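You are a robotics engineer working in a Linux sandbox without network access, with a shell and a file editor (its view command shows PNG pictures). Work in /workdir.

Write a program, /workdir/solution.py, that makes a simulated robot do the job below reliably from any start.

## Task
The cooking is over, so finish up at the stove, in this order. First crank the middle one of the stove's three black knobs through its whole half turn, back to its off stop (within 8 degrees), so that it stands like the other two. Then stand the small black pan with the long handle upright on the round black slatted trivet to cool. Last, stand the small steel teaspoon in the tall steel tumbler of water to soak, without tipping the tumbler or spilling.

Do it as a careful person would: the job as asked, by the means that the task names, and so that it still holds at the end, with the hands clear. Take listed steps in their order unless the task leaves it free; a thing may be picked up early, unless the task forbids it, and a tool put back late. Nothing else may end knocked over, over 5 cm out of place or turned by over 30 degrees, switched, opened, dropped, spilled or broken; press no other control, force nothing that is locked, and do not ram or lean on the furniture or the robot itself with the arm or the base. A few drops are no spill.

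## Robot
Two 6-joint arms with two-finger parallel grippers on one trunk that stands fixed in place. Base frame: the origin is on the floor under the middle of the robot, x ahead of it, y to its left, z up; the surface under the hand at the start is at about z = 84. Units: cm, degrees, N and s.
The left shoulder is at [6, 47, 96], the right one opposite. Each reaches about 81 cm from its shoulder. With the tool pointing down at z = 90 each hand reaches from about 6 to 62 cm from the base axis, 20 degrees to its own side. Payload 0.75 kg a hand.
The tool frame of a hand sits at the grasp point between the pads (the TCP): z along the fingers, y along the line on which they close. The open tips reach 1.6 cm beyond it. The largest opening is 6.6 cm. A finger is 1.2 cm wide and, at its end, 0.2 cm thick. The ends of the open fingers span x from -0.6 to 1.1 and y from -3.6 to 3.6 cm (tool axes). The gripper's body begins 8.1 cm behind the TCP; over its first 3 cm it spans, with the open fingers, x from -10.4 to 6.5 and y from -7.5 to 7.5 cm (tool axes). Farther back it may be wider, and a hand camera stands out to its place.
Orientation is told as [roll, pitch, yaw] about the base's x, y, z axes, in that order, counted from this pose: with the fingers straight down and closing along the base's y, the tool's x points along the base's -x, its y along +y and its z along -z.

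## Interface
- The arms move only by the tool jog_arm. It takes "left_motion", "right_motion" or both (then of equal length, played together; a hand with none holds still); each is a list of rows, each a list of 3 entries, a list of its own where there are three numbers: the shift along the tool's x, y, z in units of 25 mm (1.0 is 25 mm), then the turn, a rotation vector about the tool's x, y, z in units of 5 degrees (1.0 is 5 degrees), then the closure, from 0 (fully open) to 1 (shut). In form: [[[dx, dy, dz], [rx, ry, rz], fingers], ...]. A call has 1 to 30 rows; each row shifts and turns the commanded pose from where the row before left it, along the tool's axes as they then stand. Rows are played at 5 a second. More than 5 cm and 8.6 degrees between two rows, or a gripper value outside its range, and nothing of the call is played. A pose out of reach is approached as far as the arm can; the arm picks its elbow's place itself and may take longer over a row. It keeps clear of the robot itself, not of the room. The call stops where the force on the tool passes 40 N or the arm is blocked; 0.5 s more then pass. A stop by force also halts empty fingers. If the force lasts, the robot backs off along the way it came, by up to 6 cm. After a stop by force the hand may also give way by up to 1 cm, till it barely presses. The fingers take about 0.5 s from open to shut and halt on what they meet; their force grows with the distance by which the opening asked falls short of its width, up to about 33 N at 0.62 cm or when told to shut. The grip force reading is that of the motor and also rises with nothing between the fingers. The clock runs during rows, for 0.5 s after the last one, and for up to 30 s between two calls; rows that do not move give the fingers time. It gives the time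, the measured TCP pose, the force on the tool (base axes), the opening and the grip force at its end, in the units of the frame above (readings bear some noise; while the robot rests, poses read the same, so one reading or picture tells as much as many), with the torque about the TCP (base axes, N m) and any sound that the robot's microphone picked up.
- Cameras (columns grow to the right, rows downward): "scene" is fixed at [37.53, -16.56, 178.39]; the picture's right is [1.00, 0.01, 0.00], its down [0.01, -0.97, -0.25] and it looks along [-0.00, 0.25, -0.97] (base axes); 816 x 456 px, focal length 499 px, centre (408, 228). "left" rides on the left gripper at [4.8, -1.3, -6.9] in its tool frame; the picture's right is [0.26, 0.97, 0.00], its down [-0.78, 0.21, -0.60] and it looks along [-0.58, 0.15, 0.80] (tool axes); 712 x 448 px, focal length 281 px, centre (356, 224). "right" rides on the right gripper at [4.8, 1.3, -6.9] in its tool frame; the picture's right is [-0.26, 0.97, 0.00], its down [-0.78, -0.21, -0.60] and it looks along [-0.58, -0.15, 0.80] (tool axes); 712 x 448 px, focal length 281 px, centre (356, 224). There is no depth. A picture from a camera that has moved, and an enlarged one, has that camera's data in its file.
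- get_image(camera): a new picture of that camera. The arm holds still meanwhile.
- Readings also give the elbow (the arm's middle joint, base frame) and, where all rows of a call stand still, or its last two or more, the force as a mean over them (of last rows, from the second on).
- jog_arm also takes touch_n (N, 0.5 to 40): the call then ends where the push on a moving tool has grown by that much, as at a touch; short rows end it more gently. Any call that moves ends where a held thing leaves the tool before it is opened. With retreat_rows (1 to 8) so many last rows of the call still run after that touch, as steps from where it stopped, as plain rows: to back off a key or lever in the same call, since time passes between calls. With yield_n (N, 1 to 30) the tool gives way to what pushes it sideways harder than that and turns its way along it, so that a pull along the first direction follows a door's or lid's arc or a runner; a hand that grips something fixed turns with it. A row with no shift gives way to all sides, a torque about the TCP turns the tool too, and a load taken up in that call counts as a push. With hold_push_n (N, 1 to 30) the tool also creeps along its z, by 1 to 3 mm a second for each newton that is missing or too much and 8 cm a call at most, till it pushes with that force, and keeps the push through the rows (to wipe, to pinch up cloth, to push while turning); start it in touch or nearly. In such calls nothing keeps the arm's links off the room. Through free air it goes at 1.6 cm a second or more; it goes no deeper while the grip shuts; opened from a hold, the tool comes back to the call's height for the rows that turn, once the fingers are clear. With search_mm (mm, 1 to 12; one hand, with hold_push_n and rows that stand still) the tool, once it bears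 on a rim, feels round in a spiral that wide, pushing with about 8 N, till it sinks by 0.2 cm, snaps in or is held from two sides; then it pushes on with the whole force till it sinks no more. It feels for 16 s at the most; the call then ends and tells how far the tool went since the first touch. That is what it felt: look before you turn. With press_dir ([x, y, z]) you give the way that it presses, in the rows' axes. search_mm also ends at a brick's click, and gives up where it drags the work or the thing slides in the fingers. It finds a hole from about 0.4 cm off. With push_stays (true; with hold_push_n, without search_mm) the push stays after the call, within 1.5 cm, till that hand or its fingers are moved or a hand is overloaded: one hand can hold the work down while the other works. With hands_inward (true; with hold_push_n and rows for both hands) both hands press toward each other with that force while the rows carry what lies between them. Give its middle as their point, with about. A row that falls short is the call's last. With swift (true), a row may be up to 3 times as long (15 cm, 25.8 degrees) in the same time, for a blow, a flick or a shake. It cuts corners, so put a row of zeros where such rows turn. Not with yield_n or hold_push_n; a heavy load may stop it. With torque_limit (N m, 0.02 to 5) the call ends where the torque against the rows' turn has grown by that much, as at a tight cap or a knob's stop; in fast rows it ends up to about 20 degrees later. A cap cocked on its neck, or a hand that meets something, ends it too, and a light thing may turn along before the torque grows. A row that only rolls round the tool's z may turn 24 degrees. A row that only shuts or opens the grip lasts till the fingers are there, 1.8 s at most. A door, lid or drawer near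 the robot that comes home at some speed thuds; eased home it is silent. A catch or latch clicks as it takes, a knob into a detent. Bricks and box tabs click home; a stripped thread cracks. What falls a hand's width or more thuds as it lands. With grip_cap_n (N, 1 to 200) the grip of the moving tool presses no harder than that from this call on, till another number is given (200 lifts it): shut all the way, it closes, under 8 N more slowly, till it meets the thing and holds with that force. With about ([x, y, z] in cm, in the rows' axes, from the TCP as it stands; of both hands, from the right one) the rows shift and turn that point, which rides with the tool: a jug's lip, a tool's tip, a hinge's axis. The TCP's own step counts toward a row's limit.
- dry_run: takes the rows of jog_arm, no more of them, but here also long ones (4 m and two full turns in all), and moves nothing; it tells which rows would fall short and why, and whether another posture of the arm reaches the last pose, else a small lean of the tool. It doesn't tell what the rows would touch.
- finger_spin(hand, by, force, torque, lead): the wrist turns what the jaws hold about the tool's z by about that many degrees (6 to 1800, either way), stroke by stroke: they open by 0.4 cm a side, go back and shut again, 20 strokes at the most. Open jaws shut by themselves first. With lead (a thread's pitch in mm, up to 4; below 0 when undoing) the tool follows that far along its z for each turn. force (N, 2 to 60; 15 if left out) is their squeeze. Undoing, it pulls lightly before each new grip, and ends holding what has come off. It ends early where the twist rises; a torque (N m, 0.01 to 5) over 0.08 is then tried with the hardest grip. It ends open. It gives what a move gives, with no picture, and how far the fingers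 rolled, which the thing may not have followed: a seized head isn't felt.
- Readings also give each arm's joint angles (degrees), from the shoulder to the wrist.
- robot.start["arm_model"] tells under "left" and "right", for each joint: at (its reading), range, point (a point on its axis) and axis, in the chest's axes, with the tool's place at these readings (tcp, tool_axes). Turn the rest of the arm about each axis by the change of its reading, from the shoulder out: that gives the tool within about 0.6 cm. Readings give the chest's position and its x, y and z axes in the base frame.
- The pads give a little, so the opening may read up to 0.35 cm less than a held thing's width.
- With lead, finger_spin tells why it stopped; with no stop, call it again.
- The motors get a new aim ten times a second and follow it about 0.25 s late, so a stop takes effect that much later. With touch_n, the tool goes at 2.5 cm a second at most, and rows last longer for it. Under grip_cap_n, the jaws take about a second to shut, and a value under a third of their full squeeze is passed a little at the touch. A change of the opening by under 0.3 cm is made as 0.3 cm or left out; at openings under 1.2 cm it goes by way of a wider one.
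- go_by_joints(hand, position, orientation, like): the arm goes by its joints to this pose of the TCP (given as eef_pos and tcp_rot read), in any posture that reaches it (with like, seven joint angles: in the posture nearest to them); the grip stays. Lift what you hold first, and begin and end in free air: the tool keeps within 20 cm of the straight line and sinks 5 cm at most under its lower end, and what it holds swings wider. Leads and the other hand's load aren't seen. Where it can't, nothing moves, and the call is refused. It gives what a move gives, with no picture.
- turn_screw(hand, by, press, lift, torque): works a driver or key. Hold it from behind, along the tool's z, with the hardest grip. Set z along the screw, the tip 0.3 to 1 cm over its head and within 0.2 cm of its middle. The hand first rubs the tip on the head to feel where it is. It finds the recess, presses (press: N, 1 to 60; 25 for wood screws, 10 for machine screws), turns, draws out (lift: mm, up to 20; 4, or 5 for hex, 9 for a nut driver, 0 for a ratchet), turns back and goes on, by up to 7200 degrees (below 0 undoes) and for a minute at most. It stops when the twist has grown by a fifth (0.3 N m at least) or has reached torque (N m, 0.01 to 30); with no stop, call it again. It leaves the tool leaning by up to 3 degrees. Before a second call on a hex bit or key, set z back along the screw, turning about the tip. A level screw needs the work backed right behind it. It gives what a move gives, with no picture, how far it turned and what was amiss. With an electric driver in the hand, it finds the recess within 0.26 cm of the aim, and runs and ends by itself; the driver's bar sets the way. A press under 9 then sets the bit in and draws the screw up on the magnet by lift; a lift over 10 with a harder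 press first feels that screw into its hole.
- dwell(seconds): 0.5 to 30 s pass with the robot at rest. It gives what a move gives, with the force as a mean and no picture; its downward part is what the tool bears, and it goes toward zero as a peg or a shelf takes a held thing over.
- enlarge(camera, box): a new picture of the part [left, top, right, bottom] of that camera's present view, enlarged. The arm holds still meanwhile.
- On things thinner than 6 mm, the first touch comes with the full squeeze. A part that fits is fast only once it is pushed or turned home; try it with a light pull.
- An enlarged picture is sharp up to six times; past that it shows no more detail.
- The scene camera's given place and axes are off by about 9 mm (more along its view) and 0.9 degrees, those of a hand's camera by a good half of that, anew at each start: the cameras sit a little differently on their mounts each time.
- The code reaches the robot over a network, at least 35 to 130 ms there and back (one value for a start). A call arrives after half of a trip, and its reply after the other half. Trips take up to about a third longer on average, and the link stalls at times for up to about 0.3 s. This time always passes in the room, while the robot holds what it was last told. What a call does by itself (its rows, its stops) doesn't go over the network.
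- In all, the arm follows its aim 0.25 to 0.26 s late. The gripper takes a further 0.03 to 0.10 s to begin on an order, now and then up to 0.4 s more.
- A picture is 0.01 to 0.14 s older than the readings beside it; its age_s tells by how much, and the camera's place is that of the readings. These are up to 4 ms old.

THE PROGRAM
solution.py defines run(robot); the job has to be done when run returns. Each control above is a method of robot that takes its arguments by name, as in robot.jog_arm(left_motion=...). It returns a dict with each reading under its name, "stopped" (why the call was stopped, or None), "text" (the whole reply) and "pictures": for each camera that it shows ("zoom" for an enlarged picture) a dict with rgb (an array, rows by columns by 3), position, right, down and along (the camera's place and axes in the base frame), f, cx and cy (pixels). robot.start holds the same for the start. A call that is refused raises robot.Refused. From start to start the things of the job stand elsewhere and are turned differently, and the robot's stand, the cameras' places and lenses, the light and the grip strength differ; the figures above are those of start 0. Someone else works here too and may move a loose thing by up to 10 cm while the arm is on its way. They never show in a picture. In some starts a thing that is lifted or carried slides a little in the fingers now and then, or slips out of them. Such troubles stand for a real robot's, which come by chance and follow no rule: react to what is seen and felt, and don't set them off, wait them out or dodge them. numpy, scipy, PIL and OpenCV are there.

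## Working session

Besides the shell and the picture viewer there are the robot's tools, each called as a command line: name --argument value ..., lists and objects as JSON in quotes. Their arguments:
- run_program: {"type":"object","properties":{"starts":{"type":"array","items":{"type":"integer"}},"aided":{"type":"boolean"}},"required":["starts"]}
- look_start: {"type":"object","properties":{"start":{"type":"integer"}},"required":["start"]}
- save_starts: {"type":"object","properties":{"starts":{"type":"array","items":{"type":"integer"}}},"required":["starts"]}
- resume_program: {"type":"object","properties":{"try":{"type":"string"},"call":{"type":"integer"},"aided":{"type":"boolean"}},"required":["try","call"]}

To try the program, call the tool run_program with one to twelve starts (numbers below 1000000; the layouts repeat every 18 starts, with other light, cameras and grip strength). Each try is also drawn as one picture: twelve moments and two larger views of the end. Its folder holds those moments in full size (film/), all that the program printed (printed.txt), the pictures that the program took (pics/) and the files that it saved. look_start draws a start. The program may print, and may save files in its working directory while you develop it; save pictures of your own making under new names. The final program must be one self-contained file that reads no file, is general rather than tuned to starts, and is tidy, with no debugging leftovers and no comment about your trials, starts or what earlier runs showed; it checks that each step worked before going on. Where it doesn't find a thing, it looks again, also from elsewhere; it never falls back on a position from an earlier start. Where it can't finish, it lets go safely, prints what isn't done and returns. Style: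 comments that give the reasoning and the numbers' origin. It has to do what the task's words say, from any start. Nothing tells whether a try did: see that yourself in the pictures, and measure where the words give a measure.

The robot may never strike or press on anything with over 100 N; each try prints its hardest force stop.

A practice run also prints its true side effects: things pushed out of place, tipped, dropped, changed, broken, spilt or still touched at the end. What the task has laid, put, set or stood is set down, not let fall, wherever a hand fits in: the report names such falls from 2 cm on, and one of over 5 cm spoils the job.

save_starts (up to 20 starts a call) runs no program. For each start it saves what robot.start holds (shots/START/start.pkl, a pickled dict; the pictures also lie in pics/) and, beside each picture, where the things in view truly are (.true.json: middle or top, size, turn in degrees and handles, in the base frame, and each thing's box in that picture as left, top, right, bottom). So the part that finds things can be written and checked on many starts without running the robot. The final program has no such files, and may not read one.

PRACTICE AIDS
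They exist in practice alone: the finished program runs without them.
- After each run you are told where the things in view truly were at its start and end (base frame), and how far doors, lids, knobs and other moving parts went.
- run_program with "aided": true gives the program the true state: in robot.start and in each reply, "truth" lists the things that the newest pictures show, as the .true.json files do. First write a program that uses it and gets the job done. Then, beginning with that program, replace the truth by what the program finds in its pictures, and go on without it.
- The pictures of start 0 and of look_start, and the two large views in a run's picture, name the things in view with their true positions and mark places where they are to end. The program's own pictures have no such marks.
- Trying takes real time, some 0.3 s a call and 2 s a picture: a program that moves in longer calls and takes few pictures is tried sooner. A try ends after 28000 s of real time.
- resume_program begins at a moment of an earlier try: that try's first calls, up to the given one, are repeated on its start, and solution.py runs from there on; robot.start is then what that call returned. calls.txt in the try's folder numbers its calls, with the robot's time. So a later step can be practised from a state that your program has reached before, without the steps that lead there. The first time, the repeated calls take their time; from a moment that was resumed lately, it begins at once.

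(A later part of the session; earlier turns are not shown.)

View /workdir/tmp/m.png

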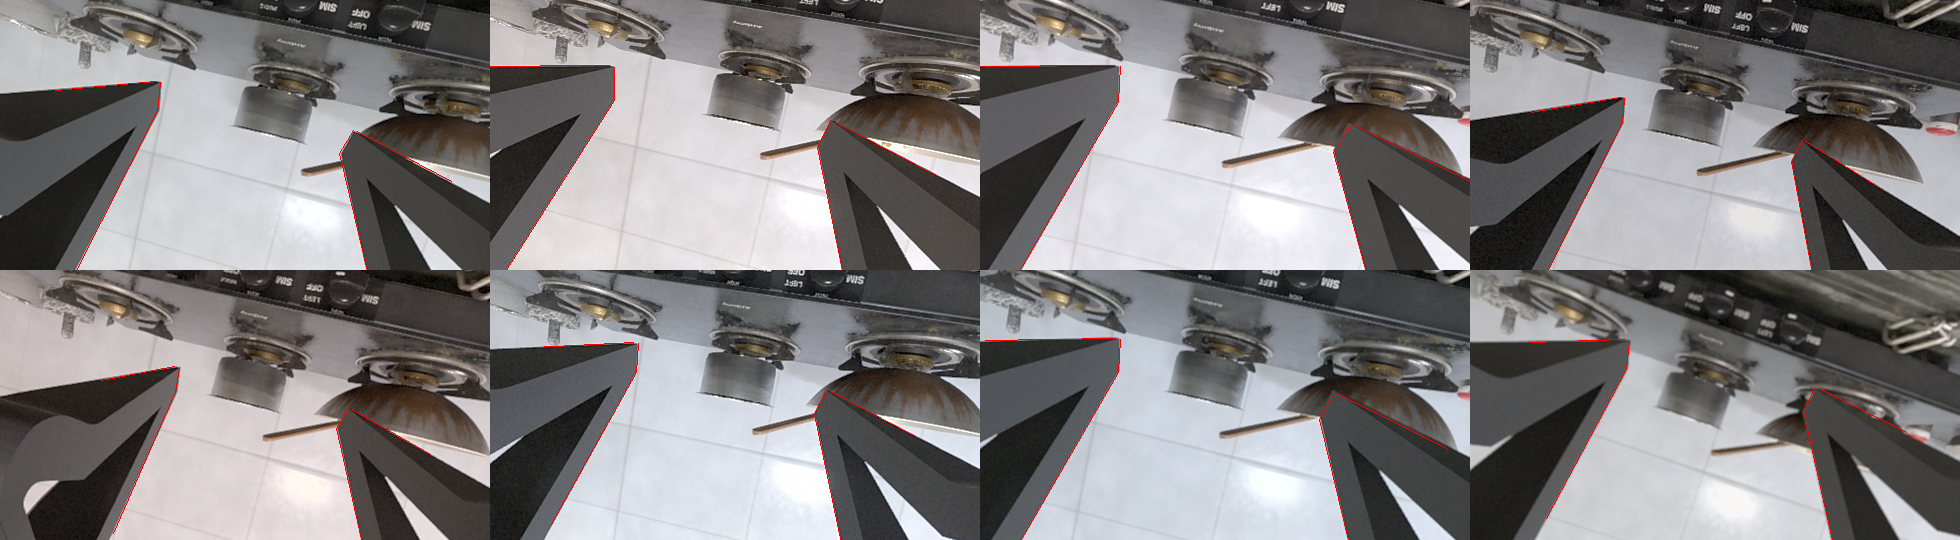

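```bash
cd /workdir; ls; wc -l src/*.py dev/*.py
```

```text
dev
pics
runs
shots
solution.py
src
start0
tmp
   79 src/a_head.py
   52 src/b_kin.py
  139 src/c_view.py
  208 src/d_arm.py
   76 src/e_knobfind.py
   89 src/h_knob.py
   53 dev/base.py
   19 dev/dbg.py
   28 dev/dio.py
   25 dev/e1.py
   17 dev/e2.py
   19 dev/e3.py
   51 dev/e4.py
   23 dev/e5.py
   32 dev/e6.py
   19 dev/kin.py
    9 dev/mont.py
    7 dev/travel.py
   44 dev/x1.py
   23 dev/x2.py
 1012 total
```

```bash
cd /workdir; cat src/a_head.py src/b_kin.py src/c_view.py
```

```text
"""Finish up at the stove: middle knob off, pan onto the trivet, teaspoon into the tumbler.

The arms are soft and their readings are some degrees off, so nothing is done on readings alone.
The scene camera gives a plan of the counter. Each picture of a hand camera is matched to the
counter's grain in that plan, which tells where the hand really is, and the things are found in
the same pictures by their outlines. All places are in the plan's frame (nearly the base frame),
in cm and degrees. The sizes of the things and of the fingers were measured in enlarged pictures.
"""
import itertools

import cv2
import numpy as np
from scipy.ndimage import map_coordinates
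from scipy.optimize import least_squares
from scipy.spatial.transform import Rotation

COUNTER = 84.0                     # height of the work surface, from the robot's description
X, Y, UP = np.eye(3)
DOWN = np.diag([-1.0, 1.0, -1.0])  # the tool's axes at roll, pitch and yaw 0


class Trouble(Exception):
    """An attempt cannot go on; the text says why."""


# ---------------------------------------------------------------------------------- geometry

def unit(v):
    return np.asarray(v, float) / np.linalg.norm(v)


def rotation(vector):
    """The matrix of a rotation vector in degrees (or of a stack of them)."""
    return Rotation.from_rotvec(vector, degrees=True).as_matrix()


def rotation_vector(matrix):
    return Rotation.from_matrix(matrix).as_rotvec(degrees=True)


def heading(azimuth, dip=0.0):
    """The unit vector at this azimuth (from x toward y), pointing dip below the level."""
    a, d = np.radians([azimuth, dip])
    return np.array([np.cos(a) * np.cos(d), np.sin(a) * np.cos(d), -np.sin(d)])


def azimuth_of(v):
    return np.degrees(np.arctan2(v[1], v[0]))


def wrapped(degrees):
    return (degrees + 180) % 360 - 180


def level_distance(a, b):
    return np.linalg.norm((np.asarray(a) - b)[..., :2], axis=-1)


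def pointing(azimuth, dip, roll=0.0):
    """Tool axes with the fingers along that heading; at roll 0 the camera is underneath."""
    z, y = heading(azimuth, dip), heading(azimuth + 90)
    return np.column_stack([np.cross(y, z), y, z]) @ rotation(roll * UP)


def circle(centre, radius, count=24):
    return centre + radius * np.array([heading(a) for a in np.arange(count) * 360 / count])


def climb(score, mean, spread, samples, rounds):
    """The best point of a bumpy score(points, round): sample, keep the best, narrow down."""
    random = np.random.default_rng(0)
    covariance = np.diag(np.square(spread))
    for index in range(rounds):
        points = random.multivariate_normal(mean, covariance, samples)
        best = points[np.argsort(-score(points, index))[:samples // 15]]
        mean, covariance = best.mean(0), 0.8 * np.cov(best.T) + 0.2 * covariance
    return mean


# -------------------------------------------------------------------------------- kinematics

# From robot.start["arm_model"]: shoulder to elbow, elbow to wrist, wrist to TCP, and the angle
# by which the elbow stands off the upper arm's axis. The third of the seven joints stays at 0.
UPPER_ARM, FOREARM, HAND, ELBOW_OFFSET = 30.59, 30.0, 20.0, 11.25
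JOINT_RANGE = np.array([[-175, -104, 2, -170, -105, -165], [175, 70, 178, 170, 126, 165]])
SIDES = {"left": 1, "right": -1}


def shoulder(side):
    return np.array([6.0, 47.0 * SIDES[side], 96.0])


def stretch(side, place, axes):
    """How far the wrist is from the shoulder; the straight arm has 60.6 cm."""
    return np.linalg.norm(place - HAND * axes[:, 2] - shoulder(side))


def joints_for(side, place, axes):
    """The six joint angles for a pose, with the elbow up and the wrist bent the positive way."""
    wrist = place - HAND * axes[:, 2] - shoulder(side)
    span = min(np.linalg.norm(wrist), UPPER_ARM + FOREARM - 1e-3)
    line = np.degrees(np.arctan2(np.hypot(wrist[0], wrist[1]), wrist[2]))
    upper, fore = (np.degrees(np.arccos((a * a + span * span - b * b) / (2 * a * span)))
                   for a, b in ((UPPER_ARM, FOREARM), (FOREARM, UPPER_ARM)))
    swing, lift = azimuth_of(wrist), line - upper - ELBOW_OFFSET
    forearm = rotation(swing * UP) @ rotation((line + fore) * Y)
    twist, bend, roll = Rotation.from_matrix(forearm.T @ axes).as_euler("ZYZ", degrees=True)
    mirror = -SIDES[side]
    return np.array([mirror * swing, lift, line + fore - lift, mirror * twist, bend, mirror * roll])


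def pose_for(side, joints):
    swing, lift, elbow, twist, bend, roll = joints
    mirror = -SIDES[side]
    plane = rotation(mirror * swing * UP)
    upper, fore = plane @ rotation((lift + ELBOW_OFFSET) * Y), plane @ rotation((lift + elbow) * Y)
    axes = fore @ Rotation.from_euler("ZYZ", [mirror * twist, bend, mirror * roll], degrees=True).as_matrix()
    return shoulder(side) + UPPER_ARM * upper[:, 2] + FOREARM * fore[:, 2] + HAND * axes[:, 2], axes


def strain(side, place, axes):
    """0 for a comfortable pose, 1 or more for one that is not to be used.

    A nearly straight elbow shows its friction as a force that stops calls, a nearly straight
    wrist whirls its two rolling joints, and every joint needs room for corrections.
    """
    joints = joints_for(side, place, axes)
    room = np.minimum(joints - JOINT_RANGE[0], JOINT_RANGE[1] - joints).min()
    return max(0, (stretch(side, place, axes) - 55) / 4, (25 - joints[4]) / 15, (16 - room) / 10)


# ---------------------------------------------------------------------------------- pictures

def blur(image, sigma):
    return cv2.GaussianBlur(image, (0, 0), sigma)


def masked_blur(image, valid, sigma):
    weight = valid.astype(np.float32)
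    return blur(image * weight, sigma) / (blur(weight, sigma) + 1e-4)


class View:
    """A picture with its camera. Brightness is kept as a logarithm, so exposure drops out."""

    def __init__(self, picture):
        self.rgb = np.asarray(picture["rgb"], np.float32)
        self.grey = np.log(self.rgb.mean(2) + 8)
        self.clear = np.ones_like(self.grey)
        self.place = np.array(picture["position"], float)
        self.axes = np.column_stack([picture["right"], picture["down"], picture["along"]])
        self.focal = picture["f"]
        self.centre = np.array([picture["cx"], picture["cy"]]) - 0.5

    def pixels(self, points):
        local = (points - self.place) @ self.axes
        return np.clip(self.centre + self.focal * local[..., :2] / np.maximum(local[..., 2:], 1e-2), -2e4, 2e4)

    def ray(self, pixel):
        return unit(self.axes @ np.append((pixel - self.centre) / self.focal, 1))

    def hide(self, points):
        """Leave out what the hull of these points covers."""
        ahead = points[(points - self.place) @ self.axes[:, 2] > 0.5]
        if len(ahead) > 2:
            cv2.fillConvexPoly(self.clear, cv2.convexHull(self.pixels(ahead).astype(np.int32)), 0)

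    def sample(self, points):
        """The brightness at a grid of points, and where it is seen."""
        pixels = self.pixels(points).astype(np.float32)
        return (cv2.remap(self.grey, pixels, None, cv2.INTER_LINEAR),
                cv2.remap(self.clear, pixels, None, cv2.INTER_LINEAR) > 0.99)


def plane_grid(box, height, cell):
    """Points on a level plane; box is (least x, least y, most x, most y), rows run along x."""
    x, y = np.meshgrid(np.arange(box[0], box[2], cell), np.arange(box[1], box[3], cell), indexing="ij")
    return np.stack([x, y, np.full_like(x, height)], -1)


def scene_view(robot):
    """The scene camera's picture at twice its size, put together from its enlarged quarters."""
    plain = robot.get_image(camera="scene")["pictures"]["scene"]
    height, width = (size // 2 for size in plain["rgb"].shape[:2])
    whole = np.zeros((4 * height, 4 * width, 3), np.float32)
    for top, left in itertools.product((0, height), (0, width)):
        part = robot.enlarge(camera="scene", box=[left, top, left + width, top + height])["pictures"]["zoom"]["rgb"]
        gain = np.median(plain["rgb"][top:top + height, left:left + width]) / max(np.median(part), 1)  # each has its own exposure
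        whole[2 * top:2 * (top + height), 2 * left:2 * (left + width)] = np.where(part > 240, part, part * gain)
    return View({**plain, "rgb": whole, "f": 2 * plain["f"], "cx": 2 * plain["cx"], "cy": 2 * plain["cy"]})


class Plan:
    """The counter's grain from above, against which the hand cameras find their true pose."""

    BOX = (24, -45, 80, 55)  # the part of the counter that the hands reach
    CELL = 0.125             # about one pixel of a twice enlarged scene picture
    PATCH = 14               # half a patch, in cells: 3.6 cm hold a few streaks of the grain

    def __init__(self, view):
        self.points = plane_grid(self.BOX, COUNTER, self.CELL)
        self.grain = self.grain_of(*view.sample(self.points), 0.9)

    @staticmethod
    def grain_of(grey, seen, fineness):
        """Fine detail at even contrast; glare (over 225 of 255) shows no grain."""
        seen = seen & (grey < np.log(225 + 8))
        detail = masked_blur(grey, seen, fineness) - masked_blur(grey, seen, 4)
        contrast = np.sqrt(masked_blur(detail * detail, seen, 8) + 0.02 ** 2)
        return np.tanh(detail / contrast / 1.5) * seen

    def matches(self, view, reach, fineness):
        """Patches of counter in the view, each with its likeness to the plan at every offset."""
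        grey, seen = view.sample(self.points)
        distance = np.linalg.norm(self.points - view.place, axis=-1)
        seen &= (distance < 42) & (view.place[2] - COUNTER > 0.22 * distance)  # farther or flatter is a smear
        grain, half = self.grain_of(grey, seen, fineness), self.PATCH
        cover = cv2.blur((grain * self.grain != 0).astype(np.float32), (2 * half + 1,) * 2)
        cells = np.argwhere(cover[half:-half:half, half:-half:half] > 0.6) * half + half
        cells = cells[np.random.default_rng(0).permutation(len(cells))[:160]]
        padded, surfaces = np.pad(self.grain, reach), []
        for i, j in cells:
            patch = grain[i - half:i + half + 1, j - half:j + half + 1]
            window = padded[i - half:i + half + 1 + 2 * reach, j - half:j + half + 1 + 2 * reach]
            energy = cv2.matchTemplate(window * window, np.ones_like(patch), cv2.TM_CCORR).clip(20)
            likeness = cv2.matchTemplate(window, patch, cv2.TM_CCORR) / np.sqrt(energy * np.sum(patch * patch) + 1e-3)
            surfaces.append(np.maximum(likeness, 0) ** 2)
        return self.points[cells[:, 0], cells[:, 1]], np.array(surfaces)

    def register(self, view, pivot, cm, degrees):
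        """The shift and the turn about pivot that lay the view on the plan, or None.

        cm and degrees say how wrong the view's pose may be. A streak fixes a patch only across
        itself, so no patch is matched alone: the pose is sought that suits all of them at once.
        """
        spread = np.repeat([cm, degrees], 3)
        place, axes, best = view.place, view.axes, np.zeros(6)
        for narrowing in (1, 0.35, 0.12):
            reach = int(narrowing * 2 * (cm + 25 * np.radians(degrees)) / self.CELL) + 3
            points, surfaces = self.matches(view, reach, 1.3 if narrowing == 1 else 0.9)
            if len(points) < 10:
                break
            rays = (points - view.place) @ view.axes

            def likeness(poses, stack):
                turns = rotation(poses[:, 3:])
                eyes = (pivot + poses[:, :3] + turns @ (place - pivot))[:, None]
                ways = rays @ (turns @ axes).transpose(0, 2, 1)
                hits = eyes[..., :2] + ways[..., :2] * (COUNTER - eyes[..., 2:]) / np.minimum(ways[..., 2:], -1e-3)
                rows, columns = np.moveaxis((hits - points[:, :2]) / self.CELL + reach, -1, 0)
                patches = np.broadcast_to(np.arange(len(points)), rows.shape)
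                return map_coordinates(stack, [patches, rows, columns], order=1)

            def score(poses, index):
                smear = reach / 12 * 0.7 ** index
                stack = np.array([blur(s, smear) for s in surfaces]) if smear > 0.5 else surfaces
                return likeness(poses, stack).sum(1) - 0.15 * np.square(poses / spread).sum(1)

            best = climb(score, best, spread * narrowing, 1500 if narrowing == 1 else 450, 14)
            turn = rotation(best[3:])
            view.place, view.axes = pivot + best[:3] + turn @ (place - pivot), turn @ axes
        else:
            fits = likeness(best[None], surfaces)[0]
            self.quality = len(fits), fits.mean(), (fits > 0.3).sum()
            if (fits > 0.3).sum() >= max(6, 0.2 * len(fits)):
                return best[:3], turn
        view.place, view.axes = place, axes
        return None
```

```bash
cd /workdir; cat src/d_arm.py
```

```text
# ------------------------------------------------------------------------------------- an arm

OPENING = 6.6  # the largest gap between the fingers
TIP = 1.6      # how far the fingertips reach beyond the TCP


def finger_hulls(gap):
    """Corner points (tool axes) round each finger as its camera sees it, with a margin."""
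    corners = np.array([[0.65, -0.1, 1.75], [0.65, 0.35, 1.75], [-0.65, -0.1, 1.75], [1.5, 2.0, -2.2],
                        [2.4, 0.5, -3.8], [2.4, 2.3, -3.8], [2.5, 0.5, -5.0], [2.5, 3.2, -5.0],
                        [-3.5, 0.5, -6.9], [-3.5, 3.2, -6.9]]) + Y * gap / 2
    return corners, corners * [1, -1, 1]


def finger_edges(gap):
    """The straight edges (tool axes) that outline the fingertips, each with a point inside."""
    edges = np.array([[[0.51, 0.15, TIP], [1.12, 1.42, TIP - 3]],     # the ridge of the back
                      [[-0.51, 0.0, TIP], [-2.19, 0.46, TIP - 5]],    # the far edge of the pad
                      [[-0.51, 0.0, TIP], [0.51, 0.0, TIP]]]) + Y * gap / 2
    inside = np.array([0.3, 0.2 + gap / 2, 0.0])
    return [(edge * mirror, inside * mirror) for mirror in ([1, 1, 1], [1, -1, 1]) for edge in edges]


class Arm:
    """Moves one hand to poses in the plan's frame, making up for friction and false readings."""

    # By how many degrees each joint trails its command while it falls or rises: first guesses
    # from the joints' readings, which every free move then refines.
    LAG = np.array([[-0.2, -2.4, -0.7, -0.35, -0.35, -0.35], [0.2, -0.15, 0.25, 0.35, 0.35, 0.35]])

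    def __init__(self, robot, side):
        self.robot, self.side = robot, side
        self.take(robot.start)
        place, axes = self.read
        camera = View(robot.start["pictures"][side])
        self.seat = axes.T @ (camera.place - place), axes.T @ camera.axes  # the camera in tool axes
        self.closure = 0.0
        self.lag = self.LAG.copy()
        self.command = self.holding_command()
        # The true pose is the read one shifted, tilted (base axes) and rolled about the fingers.
        self.shift, self.tilt, self.roll = np.zeros(3), np.eye(3), np.eye(3)
        self.last_fix = None      # the pose at which these were last measured
        self.camera_shift = None  # where the camera truly sits, against its given place (tool axes)

    def take(self, reply):
        self.reading = reply
        turn = Rotation.from_euler("xyz", reply[self.side + "_tcp_rot"], degrees=True)
        self.read = np.array(reply[self.side + "_eef_pos"], float), turn.as_matrix() @ DOWN
        self.gap = reply[self.side + "_finger_gap"]

    def pose(self):
        place, axes = self.read
        return place + self.shift, self.tilt @ axes @ self.roll

    def joints(self, place, axes):
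        """The joint readings at which the hand truly has this pose."""
        return joints_for(self.side, place - self.shift, self.tilt.T @ axes @ self.roll.T)

    def strain(self, place, axes):
        return strain(self.side, place - self.shift, self.tilt.T @ axes @ self.roll.T)

    def holding_command(self):
        """After a stop the robot holds the tool where it is, which takes a command amid the lags."""
        return pose_for(self.side, joints_for(self.side, *self.read) + self.lag.mean(0))

    def play(self, commands, **options):
        """Send the tool through these commanded poses; False if the robot stopped on the way."""
        rows = []
        for place, axes in commands:
            start, now = self.command
            turn = rotation_vector(now.T @ axes)
            count = int(max(np.linalg.norm(place - start) / 4.8, np.linalg.norm(turn) / 8.3)) + 1  # a row's limits
            for _ in range(count):
                rows.append([(now.T @ (place - start) / count / 2.5).tolist(), (turn / count / 5).tolist(), self.closure])
                now = now @ rotation(turn / count)
            self.command = place, axes
        for first in range(0, len(rows), 30):
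            self.take(self.robot.jog_arm(**{self.side + "_motion": rows[first:first + 30]}, **options))
            if self.reading["stopped"]:
                log(self.side, "STOP", self.reading["stopped"], self.reading[self.side + "_ft_force"])
                self.command = self.holding_command()
                return False
        return True

    def follow(self, path, learn="friction", **options):
        """Go through the poses of path, each joint commanded ahead by its lag.

        A joint sticks as long as its command lies between its two lags, so the command leads it
        on the side to which it moves and returns to the middle at the end, where nothing creeps.
        What a joint still misses then goes into that lag; with learn="load" into both, as a
        weight shifts both alike; with learn=None, for moves that touch something, into neither.
        """
        now, sense, commands = joints_for(self.side, *self.read), np.zeros(6), []
        middle, half = self.lag.mean(0), (self.lag[1] - self.lag[0]) / 2
        for pose in path:
            aim = self.joints(*pose)
            moves = np.abs(aim - now) > 0.07
            sense, now = np.where(moves, np.sign(aim - now), sense), np.where(moves, aim, now)
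            commands.append(pose_for(self.side, now + middle + sense * half))
        if not self.play(commands + commands[-1:] * 2 + [pose_for(self.side, now + middle)], **options):
            return False
        if learn:
            missing = np.clip(now - joints_for(self.side, *self.read), -1.2, 1.2)
            lagrec(self.side, now, sense, middle + sense * half, now - joints_for(self.side, *self.read), learn, self.closure)
            self.lag += 0.85 * missing * (np.abs(sense) if learn == "load" else [sense < 0, sense > 0])
            self.lag = np.clip(self.lag, self.LAG - 2.5, self.LAG + 2.5)
            self.lag[1] = np.maximum(self.lag[1], self.lag[0] + 0.1)
        return True

    def line_to(self, place, axes, step):
        start, now = self.pose()
        turn = rotation_vector(now.T @ axes)
        count = int(max(np.linalg.norm(place - start) / step, np.linalg.norm(turn) / min(7, 4 * step))) + 1
        return [(start + (place - start) * k / count, now @ rotation(turn * k / count)) for k in range(1, count + 1)]

    def move(self, place, axes=None, within=0.5, step=2.0, tries=4, **options):
        """Go straight to a pose, step cm a row, and correct till it is within so many cm."""
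        axes = self.pose()[1] if axes is None else axes
        for _ in range(tries):
            free = self.follow(self.line_to(place, axes, step), **options)
            miss = np.linalg.norm(self.pose()[0] - place)
            log(self.side, " move", place, "miss", self.pose()[0] - place, rotation_vector(axes.T @ self.pose()[1]), "lag", self.lag[:, :3].T.ravel(), "F", self.reading[self.side + "_ft_force"])
            if not free or miss < within:
                return free
        return True

    def swing(self, place, axes):
        """Go by the joints, through free air; this also unwinds the wrist."""
        joints = self.joints(place, axes)
        place, axes = pose_for(self.side, joints)
        self.take(self.robot.go_by_joints(
            hand=self.side, position=place.tolist(), like=np.insert(joints, 2, 0).tolist(),
            orientation=Rotation.from_matrix(axes @ DOWN).as_euler("xyz", degrees=True).tolist()))
        self.command = self.holding_command() if self.reading["stopped"] else (place, axes)
        log(self.side, "swing", self.reading["t"], place, self.read[0] - place, self.reading["stopped"], self.reading[self.side + "_joint angles"])

    def set_gap(self, gap, **options):
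        self.closure = float(np.clip(1 - gap / OPENING, 0, 1))
        return self.play([self.command] * 2, **options)

    def picture(self):
        """The hand camera's view, placed by the best known pose, with the fingers left out."""
        self.reply = self.robot.get_image(camera=self.side)
        view = View(self.reply["pictures"][self.side])
        read_axes = Rotation.from_matrix(view.axes @ self.seat[1].T).as_matrix()
        self.read = view.place - read_axes @ self.seat[0], read_axes  # a picture comes without readings
        place, axes = self.pose()
        view.place = place + axes @ (self.seat[0] + (0 if self.camera_shift is None else self.camera_shift))
        view.axes = axes @ self.seat[1]
        for hull in finger_hulls(self.gap):
            view.hide(place + hull @ axes.T)
        view.clear = cv2.erode(view.clear, np.ones((9, 9) if self.camera_shift is not None else (41, 41)))
        return view

    def find_fingers(self):
        """Measure where the camera sits from the dark, open fingers before a bright wall.

        Its given place is some 5 mm off, which is more than a grip forgives. Its axes are off by
        half a degree, under 1 mm at the fingertips, and are taken as given.
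        """
        self.camera_shift = None
        view, (place, axes) = self.picture(), self.pose()
        points, outward = [], []
        for edge, inside in finger_edges(self.gap):
            first, last = view.pixels(place + edge @ axes.T)
            normal = unit([last[1] - first[1], first[0] - last[0]])
            normal *= np.sign(normal @ (first - view.pixels(place + axes @ inside)))
            count = 3 + int(4 * np.linalg.norm(edge[1] - edge[0]))
            points += list(place + np.linspace(edge[0], edge[1], count + 2)[1:-1] @ axes.T)
            outward += [normal] * count
        points, outward = np.array(points), np.array(outward)

        def contrast(shifts, index):
            width = max(1.2, 14 * 0.72 ** index)
            pixels, grey = view.pixels(points - (shifts @ axes.T)[:, None]), blur(view.grey, width / 1.5)
            outside, inside = (map_coordinates(grey, np.moveaxis(pixels + side * outward, -1, 0)[::-1], order=1, mode="nearest")
                               for side in (width, -width))
            return np.clip(outside - inside, -0.3, 2.0).mean(1)

        shift = climb(contrast, np.zeros(3), [0.5] * 3, 900, 16)
        log(self.side, "fingers", shift, contrast(shift[None], 16))
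        if contrast(shift[None], 16)[0] > 0.5 and np.linalg.norm(shift) < 2:
            self.camera_shift = shift
        return self.camera_shift is not None

    def look(self, plan, hulls=()):
        """Take a picture and learn the true pose from the grain in it; hulls cover raised things."""
        view, (place, axes) = self.picture(), self.pose()
        clear = view.clear.copy()
        for hull in hulls:
            view.hide(hull)
        cm, degrees = 1.6, 3.2  # the scene camera's and the readings' errors together
        fix = None
        if self.last_fix is not None:  # the errors change slowly with the posture
            way = np.linalg.norm(place - self.last_fix[0]) + np.linalg.norm(rotation_vector(axes.T @ self.last_fix[1])) / 4
            fix = plan.register(view, place, min(0.25 + way / 100, 0.7), min(0.6 + way / 35, 2.0))
        fix = fix or plan.register(view, place, cm, degrees)
        view.clear, view.fixed = clear, fix is not None
        if fix:
            place, axes = place + fix[0], fix[1] @ axes
            read_place, read_axes = self.read
            self.shift, self.last_fix = place - read_place, (place, axes)
            self.roll = rotation(rotation_vector(read_axes.T @ axes) * UP)
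            self.tilt = axes @ self.roll.T @ read_axes.T
        log(self.side, "look", self.reading["t"], "fix", fix and (fix[0], rotation_vector(fix[1])), "shift", self.shift, "tilt", rotation_vector(self.tilt), "roll", rotation_vector(self.roll)[2], getattr(plan, "quality", None))
        return view
```

```bash
cd /workdir; cat src/e_knobfind.py src/h_knob.py dev/x2.py dev/dbg.py dev/dio.py dev/build.sh tmp/t1.py
```

```text
# -------------------------------------------------------------------------- seeing the knobs

KNOB_HEIGHT = COUNTER + 4.9
KNOB_PITCH = 11.05                    # from one knob to the next
MARK_RADIUS, MARK_LENGTH = 1.35, 0.8  # the white mark on the front of each knob's flat wing


class Knob:
    """The middle knob: where its axis leaves the wing's front, that axis' azimuth, and the angle
    that is left to the off stop (clockwise; the mark goes from the left over the top)."""

    def __init__(self, front, azimuth, left):
        self.front, self.azimuth, self.left = front, azimuth, left


def bright_bars(view):
    """Small white bars on a dark ground: their middles and half lengths in pixels, and their light."""
    grey = np.exp(blur(view.grey, 0.6))
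    ground = cv2.morphologyEx(grey, cv2.MORPH_OPEN, np.ones((11, 11)))
    light, peak = grey - ground, cv2.dilate(grey, np.ones((9, 9)))
    bright = (light > 0.45 * (peak - ground)) & (peak > 2 * ground + 15) & (view.clear > 0)
    count, labels, boxes, _ = cv2.connectedComponentsWithStats(bright.astype(np.uint8))
    bars = []
    for label in range(1, count):
        left, top, width, height, area = boxes[label]
        if 6 <= area <= 400:
            rows, columns = np.nonzero(labels[top:top + height, left:left + width] == label)
            pixels, weights = np.column_stack([columns + left, rows + top]), light[rows + top, columns + left].clip(1)
            (narrow, wide), directions = np.linalg.eigh(np.cov(pixels.T, aweights=weights, bias=True))
            if wide > 2.5 * narrow and area > 0.7 * 12 * np.sqrt(wide * max(narrow, 0)):  # slim and solid, unlike letters
                bars.append([*np.average(pixels, 0, weights), *directions[:, 1] * np.sqrt(3 * wide), weights.max()])
    return np.reshape(bars, (-1, 5))


def find_knob(view):
    """Fit the three marks in a hand camera's view; None unless all three fit.

    Black knobs on a black panel show nothing else well. The outer two marks give the row's
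    place, and the middle one's step out of their line gives its angle to a degree or two.
    Glints and lettering fail on their length, direction or light.
    """
    def misfit(state, seen):
        axes = rotation(state[3] * UP) @ rotation(state[4] * X)
        pointers = np.array([-Y, rotation(-state[5] * X) @ -Y, -Y]) @ axes.T
        middles = state[:3] + np.outer([-KNOB_PITCH, 0, KNOB_PITCH], axes[:, 1]) + MARK_RADIUS * pointers
        pixels = view.pixels(middles)
        halves = view.pixels(middles + pointers * MARK_LENGTH / 2) - pixels
        along = np.abs(np.sum(seen[:, 2:4] * halves, 1)) / np.sum(halves ** 2, 1) - 1
        across = (seen[:, 2] * halves[:, 1] - seen[:, 3] * halves[:, 0]) / np.sum(halves ** 2, 1)
        dimmer = np.log(seen[:, 4] / seen[:, 4].max())
        priors = [(state[2] - KNOB_HEIGHT) / 0.4, state[3] / 4, state[4] / 0.6]
        return np.concatenate([along / 0.15, across / 0.15, dimmer / 0.3, priors, (pixels - seen[:, :2]).ravel() / 0.6])

    bars, fits = bright_bars(view), []
    rays = np.array([view.ray(bar[:2]) for bar in bars])
    for i, j in itertools.permutations(range(len(bars)), 2):
        if not 15 < azimuth_of(rays[j]) - azimuth_of(rays[i]) < 130:
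            continue
        depths = np.linalg.solve(np.column_stack([-rays[i, :2], rays[j, :2]]), [0, 2 * KNOB_PITCH])
        outer = view.place + depths[:, None] * rays[[i, j]]
        if depths.min() < 5 or np.abs(outer[:, 2] - KNOB_HEIGHT).max() > 1.8:
            continue
        front = outer.mean(0) + MARK_RADIUS * Y
        if np.abs(misfit(np.r_[front, 0, 0, 0], bars[[i, i, j]])[[0, 2, 3, 5, 6, 8]]).max() > 4:
            continue
        for k in np.flatnonzero(np.linalg.norm(np.cross(rays, front - view.place), axis=1) < MARK_RADIUS + 1.5):
            seen = bars[[i, k, j]]
            state = min((np.r_[front, 0, 0, left] for left in range(0, 181, 20)), key=lambda s: np.abs(misfit(s, seen)).sum())
            fits.append(least_squares(misfit, state, args=(seen,), x_scale=[1, 1, 1, 3, 3, 30], max_nfev=15))
    fits = sorted((fit for fit in fits if -12 < fit.x[5] < 192), key=lambda fit: fit.cost)
    log("knob", len(bars), len(fits), [(f.cost, f.x) for f in fits[:2]])
    if fits and fits[0].cost < 12:
        return Knob(fits[0].x[:3], fits[0].x[3], fits[0].x[5])
    return None


# ---------------------------------------------------------------------------- step 1: the knob

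def knob_pose(knob, slant, phase, depth):
    """The hand before the knob: fingertips depth behind the wing's front, rolled by phase.

    slant is the fingers' azimuth off the knob's axis and their dip. The hand cannot lie along
    the axis, as that is nearer to the counter than the gripper is thick; so it turns the knob
    like a universal joint, its pads kept along a line that turns about the knob's axis.
    """
    axis, z = heading(knob.azimuth), heading(knob.azimuth + slant[0], slant[1])
    y = unit(np.cross(rotation(phase * axis) @ UP, z))
    touch = knob.front + (depth - 0.7 * z @ axis) * axis  # the pads bear about 0.7 cm behind the tips
    return touch - (TIP - 0.7) * z, np.column_stack([np.cross(y, z), y, z])


def stroke_range(arm):
    """The phases between which the pads lie within some 20 degrees of flat; beyond, they bind."""
    return (-62, 36) if arm.side == "left" else (-36, 62)


def knob_slant(arm, knob):
    """The least slant at which the arm can make a stroke, or None. At a dip of 26 the gripper's
    body, 7.5 cm thick from 8.1 cm behind the TCP on, passes 2 cm over the counter."""
    def worst_strain(slant):
        return max(arm.strain(*knob_pose(knob, slant, phase, depth))
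                   for phase, depth in itertools.product(stroke_range(arm), (-2.0, 1.9)))

    slants = itertools.product(np.arange(0, -23, -2) * SIDES[arm.side], (26, 28, 30, 33))
    best = min(slants, key=lambda slant: max(worst_strain(slant), 0.5) + np.hypot(*slant) / 20)
    return best if worst_strain(best) < 1.1 else None


def inspect_knob(kitchen, arm, knob):
    """Measure the knob from close by, where all three marks show past the open fingers."""
    arm.set_gap(OPENING)
    for back, above, azimuth in ((7.5, 4.8, -8), (10.5, 7.5, -8), (9.0, 6.0, 0), (13.0, 9.0, -14)):
        place = knob.front - back * heading(knob.azimuth) + above * UP
        arm.move(place, pointing(knob.azimuth + azimuth * SIDES[arm.side], 32), within=0.8)
        seen = find_knob(arm.look(kitchen.plan))
        log("inspect TRUE", (truth(arm.reply, "middle gas knob") or {}).get("now"))
        if seen and np.linalg.norm(seen.front - knob.front) < 3:
            return seen
    raise Trouble("the knobs' marks cannot be seen")


def knob_stroke(arm, knob, slant):
    """Take the wing by its faces or by its ends, whichever lies right, and turn it some way."""
    lowest, highest = stroke_range(arm)
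    first = (-knob.left - lowest) % 90 + lowest
    by_ends = round((first + knob.left) / 90) % 2 == 0
    last = min(highest, first + knob.left + 8)  # 8 degrees over the stop take up the play; the light grip gives
    # The wing is 4.1 by 1.75 cm and stands 2.2 cm out of a round boss as wide as it is long.
    gap, width, depth = (6.3, 4.1, 1.8) if by_ends else (3.6, 1.75, 1.3)
    arm.set_gap(gap)
    arm.move(*knob_pose(knob, slant, first, -2.0), within=0.3)
    arm.move(*knob_pose(knob, slant, first, -0.3), within=0.2, step=0.8)
    if not arm.move(*knob_pose(knob, slant, first, depth), within=0.2, step=0.3, tries=2, touch_n=25):
        arm.move(arm.pose()[0] - 0.3 * heading(knob.azimuth), tries=1, step=0.3, learn=None)
    arm.set_gap(0, grip_cap_n=9)
    log("stroke", first, last, by_ends, slant, "gap", arm.gap, arm.reading["left_gripper_force"])
    if width - 0.5 < arm.gap < width + 1.1:
        phases = np.linspace(first, last, int((last - first) / 4) + 2)[1:]
        arm.follow([knob_pose(knob, slant, phase, depth) for phase in phases], learn=None)
        log("turned", arm.gap, "F", arm.reading["left_ft_force"], "T", arm.reading["left_torque"], "TRUE", (truth(arm.reading, "middle gas knob") or {}).get("now"))
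    arm.set_gap(gap)
    place, axes = arm.pose()
    arm.move(place - (depth + 2.5) * heading(knob.azimuth), axes, step=0.8, tries=1, learn=None)


def turn_knob_off(kitchen):
    # Look toward the back of the counter from points along it, with the hand of that side.
    for y, ahead in ((15, 52), (-15, 52), (35, 52), (-35, 52), (12, 57), (-12, 57)):
        arm = kitchen.ready(kitchen.arms["left" if y > 0 else "right"])
        arm.move(np.array([ahead, y, COUNTER + 16]), pointing(-10 * np.sign(y), 38), within=2)
        knob = find_knob(arm.look(kitchen.plan))
        slant = knob and knob_slant(arm, knob)
        if slant:
            break
        arm.move(arm.pose()[0] + 7 * UP, within=2)
    else:
        raise Trouble("no knob within reach is to be seen")
    for _ in range(8):  # a half turn takes three strokes
        knob = inspect_knob(kitchen, arm, knob)
        if knob.left < 4:  # half of the 8 degrees allowed, for the error of the measurement
            return
        knob_stroke(arm, knob, slant)
    raise Trouble(f"the knob is still {knob.left:.0f} degrees from its stop")


class Kitchen:
    def __init__(s, robot):
        s.robot = robot; s.arms = {h: Arm(robot, h) for h in SIDES}
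        for a in s.arms.values(): s.park(a)
        s.plan = Plan(scene_view(robot))
    def park(s, a): a.swing(np.array([16, 20 * SIDES[a.side], 108.]), DOWN)
    def ready(s, a):
        a.set_gap(6.6)
        a.swing(np.array([48, 20 * SIDES[a.side], 106.]), pointing(-12 * SIDES[a.side], 30)); a.find_fingers(); return a
def run(robot):
    K = Kitchen(robot); L, R = K.arms['left'], K.arms['right']
    try: turn_knob_off(K)
    except Trouble as e: print('TROUBLE', e)
    L.move(L.pose()[0] + [-6, 0, 10], within=3)
    r = robot.get_image(camera='scene'); T = lambda n: np.array(truth(r, n)['centre'])
    pan = T('small black tempering pan') + [0, 5.9, 0]; pan[2] = 84; sp = T('teaspoon'); tu = T('steel tumbler')
    o = heading(110); z = -o * np.sin(0.25) - UP * np.cos(0.25); y = unit(o - z * (o @ z)); A = np.column_stack([np.cross(y, z), y, z])
    L.swing(pan + o * 5.9 + [0, 0, 18], A); L.look(K.plan)
    L.move(pan + o * 7 + [0, 0, 9], A); L.look(K.plan); L.move(L.pose()[0] + [0, 0, 10])
    A = rotation(12 * UP) @ rotation(-6 * Y) @ rotation(-36 * X) @ np.column_stack([np.cross(X, -UP), X, -UP])
    L.swing(sp + [-4, 10, 15], A); L.look(K.plan); L.move(sp + [0, 6, 5], A); L.look(K.plan); L.move(sp + [-4, 10, 18], A); K.park(L)
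    K.ready(R); R.look(K.plan); R.swing(tu + [-12, -10, 14], pointing(40, 50)); R.look(K.plan); K.park(R)
    scene_view(robot)


np.set_printoptions(precision=2, suppress=True, linewidth=250, legacy='1.25')
import sys as _s
LOG=_s.stdout if __name__=='lib' else open('log.txt','w')
def log(*a):
    def f(x):
        if isinstance(x,(float,np.floating)): return '%.2f'%x
        if isinstance(x,np.ndarray): return '['+' '.join('%.2f'%v for v in x.ravel())+']'
        if isinstance(x,(tuple,list)): return '('+' '.join(f(v) for v in x)+')'
        return str(x)
    print(*[f(x) for x in a],file=LOG,flush=True)
def truth(r,name):
    t=r.get('truth') or []
    t=t['things'] if isinstance(t,dict) else t
    return ([x for x in t if x['name']==name and 'centre' in x]+[None])[0]
def lagrec(side,*a):
    if __name__!='lib':
        import json; print(json.dumps([side]+[x.tolist() if isinstance(x,np.ndarray) else x for x in a]),file=open('lag.txt','a'))
import json,pickle,glob,os,numpy as np,cv2
def loadpic(png):
    d=json.load(open(png[:-4]+'.json'))
    for k in ('position','right','down','along'): d[k]=np.array(d[k],float)
    d['rgb']=cv2.imread(png)[:,:,::-1].copy(); return d
def start(s): return pickle.load(open(f'/workdir/shots/{s}/start.pkl','rb'))
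def things(s):
    T={}
    for c in ('left','right','scene'):
        for t in json.load(open(f'/workdir/shots/{s}/pics/000_{c}.true.json'))['things']:
            if 'centre' in t: T[t['name']]=t
    return T
def save(n,im): cv2.imwrite(n,im[:,:,::-1] if im.ndim==3 else im)
def project(pic,P):
    d=np.asarray(P,float)-pic['position']; z=d@pic['along']
    return np.stack([pic['cx']+pic['f']*(d@pic['right'])/z,pic['cy']+pic['f']*(d@pic['down'])/z],-1)
def ortho(pic,z,res,x0,x1,y0,y1,grid=0,gamma=1):
    X,Y=np.meshgrid(np.arange(x1,x0,-res),np.arange(y1,y0,-res),indexing='ij')
    P=np.stack([X,Y,X*0+z],-1); uv=project(pic,P).astype(np.float32)
    uv[(P-pic['position'])@pic['along']<1]=-10
    im=cv2.remap(pic['rgb'],uv[...,0]-.5,uv[...,1]-.5,cv2.INTER_CUBIC)
    im=(255*(im/255.)**gamma).astype(np.uint8)
    if grid:
        for x in np.arange(np.ceil(x0/grid)*grid,x1,grid):
            for y in np.arange(np.ceil(y0/grid)*grid,y1,grid): cv2.circle(im,(int(round((y1-y)/res)),int(round((x1-x)/res))),1,(255,255,0),-1)
            cv2.putText(im,'%g'%x,(0,int((x1-x)/res)),0,0.4,(255,0,0),1)
        for y in np.arange(np.ceil(y0/grid)*grid,y1,grid): cv2.putText(im,'%g'%y,(int((y1-y)/res)-5,10),0,0.35,(255,0,0),1)
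    return im
#!/bin/bash
# build.sh out [extra dev files]
out=$1; shift; cd /workdir; cat src/[a-z]_*.py dev/dbg.py "$@" > $out
import sys,time; sys.path[:0]=['dev','tmp']
from lib import *; import dio, pickle
class Fake:
    def __init__(s,st): s.start=st
    def get_image(s,camera): return s.start
def fake(pic,h,gap):
    M={'left':(np.array([4.78,-1.3,-6.93]),np.array([[.256,-.776,-.577],[.967,.205,.153],[0,-.597,.802]])),'right':(np.array([4.8,1.3,-6.89]),np.array([[-.256,-.776,-.577],[.967,-.205,-.153],[0,-.597,.802]]))}[h]
    R=Rotation.from_matrix(np.column_stack([pic['right'],pic['down'],pic['along']])@M[1].T).as_matrix(); p=pic['position']-R@M[0]
    return {h+'_eef_pos':p,h+'_tcp_rot':Rotation.from_matrix(R@DOWN).as_euler('xyz',degrees=True),h+'_finger_gap':gap,'pictures':{h:pic},'t':0}
if __name__=='__main__':
    for f,h in (('005_start0/pics/005_left','left'),('005_start0/pics/020_right','right'),('006_start3/pics/014_left','left'),('006_start3/pics/020_left','left')):
        A=Arm(Fake(fake(dio.loadpic('runs/'+f+'.png'),h,6.59)),h); t=time.time(); A.find_fingers(); print(time.time()-t)
    D='runs/006_start3/pics/'
    plan=Plan([View(dio.loadpic(D+'00%d_zoom.png'%i)) for i in (4,5,6,7)])
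    for n,gap in ((20,6.6),(22,6.6),(24,6.6),(28,6.6),(32,6.6),(38,6.6),(40,1.4),(44,1.4),(47,1.4),(49,1.4),(58,4.6),(60,4.6),(66,3.3),(69,3.3),(75,3.3),(83,0),(85,0),(92,0),(95,0),(100,0),(102,0),(105,2.6),(107,2.6)):
        A.robot.start=fake(dio.loadpic(D+'%03d_left.png'%n),'left',gap); t=time.time(); A.look(plan); print(n,round(time.time()-t,1),end=' ')
```

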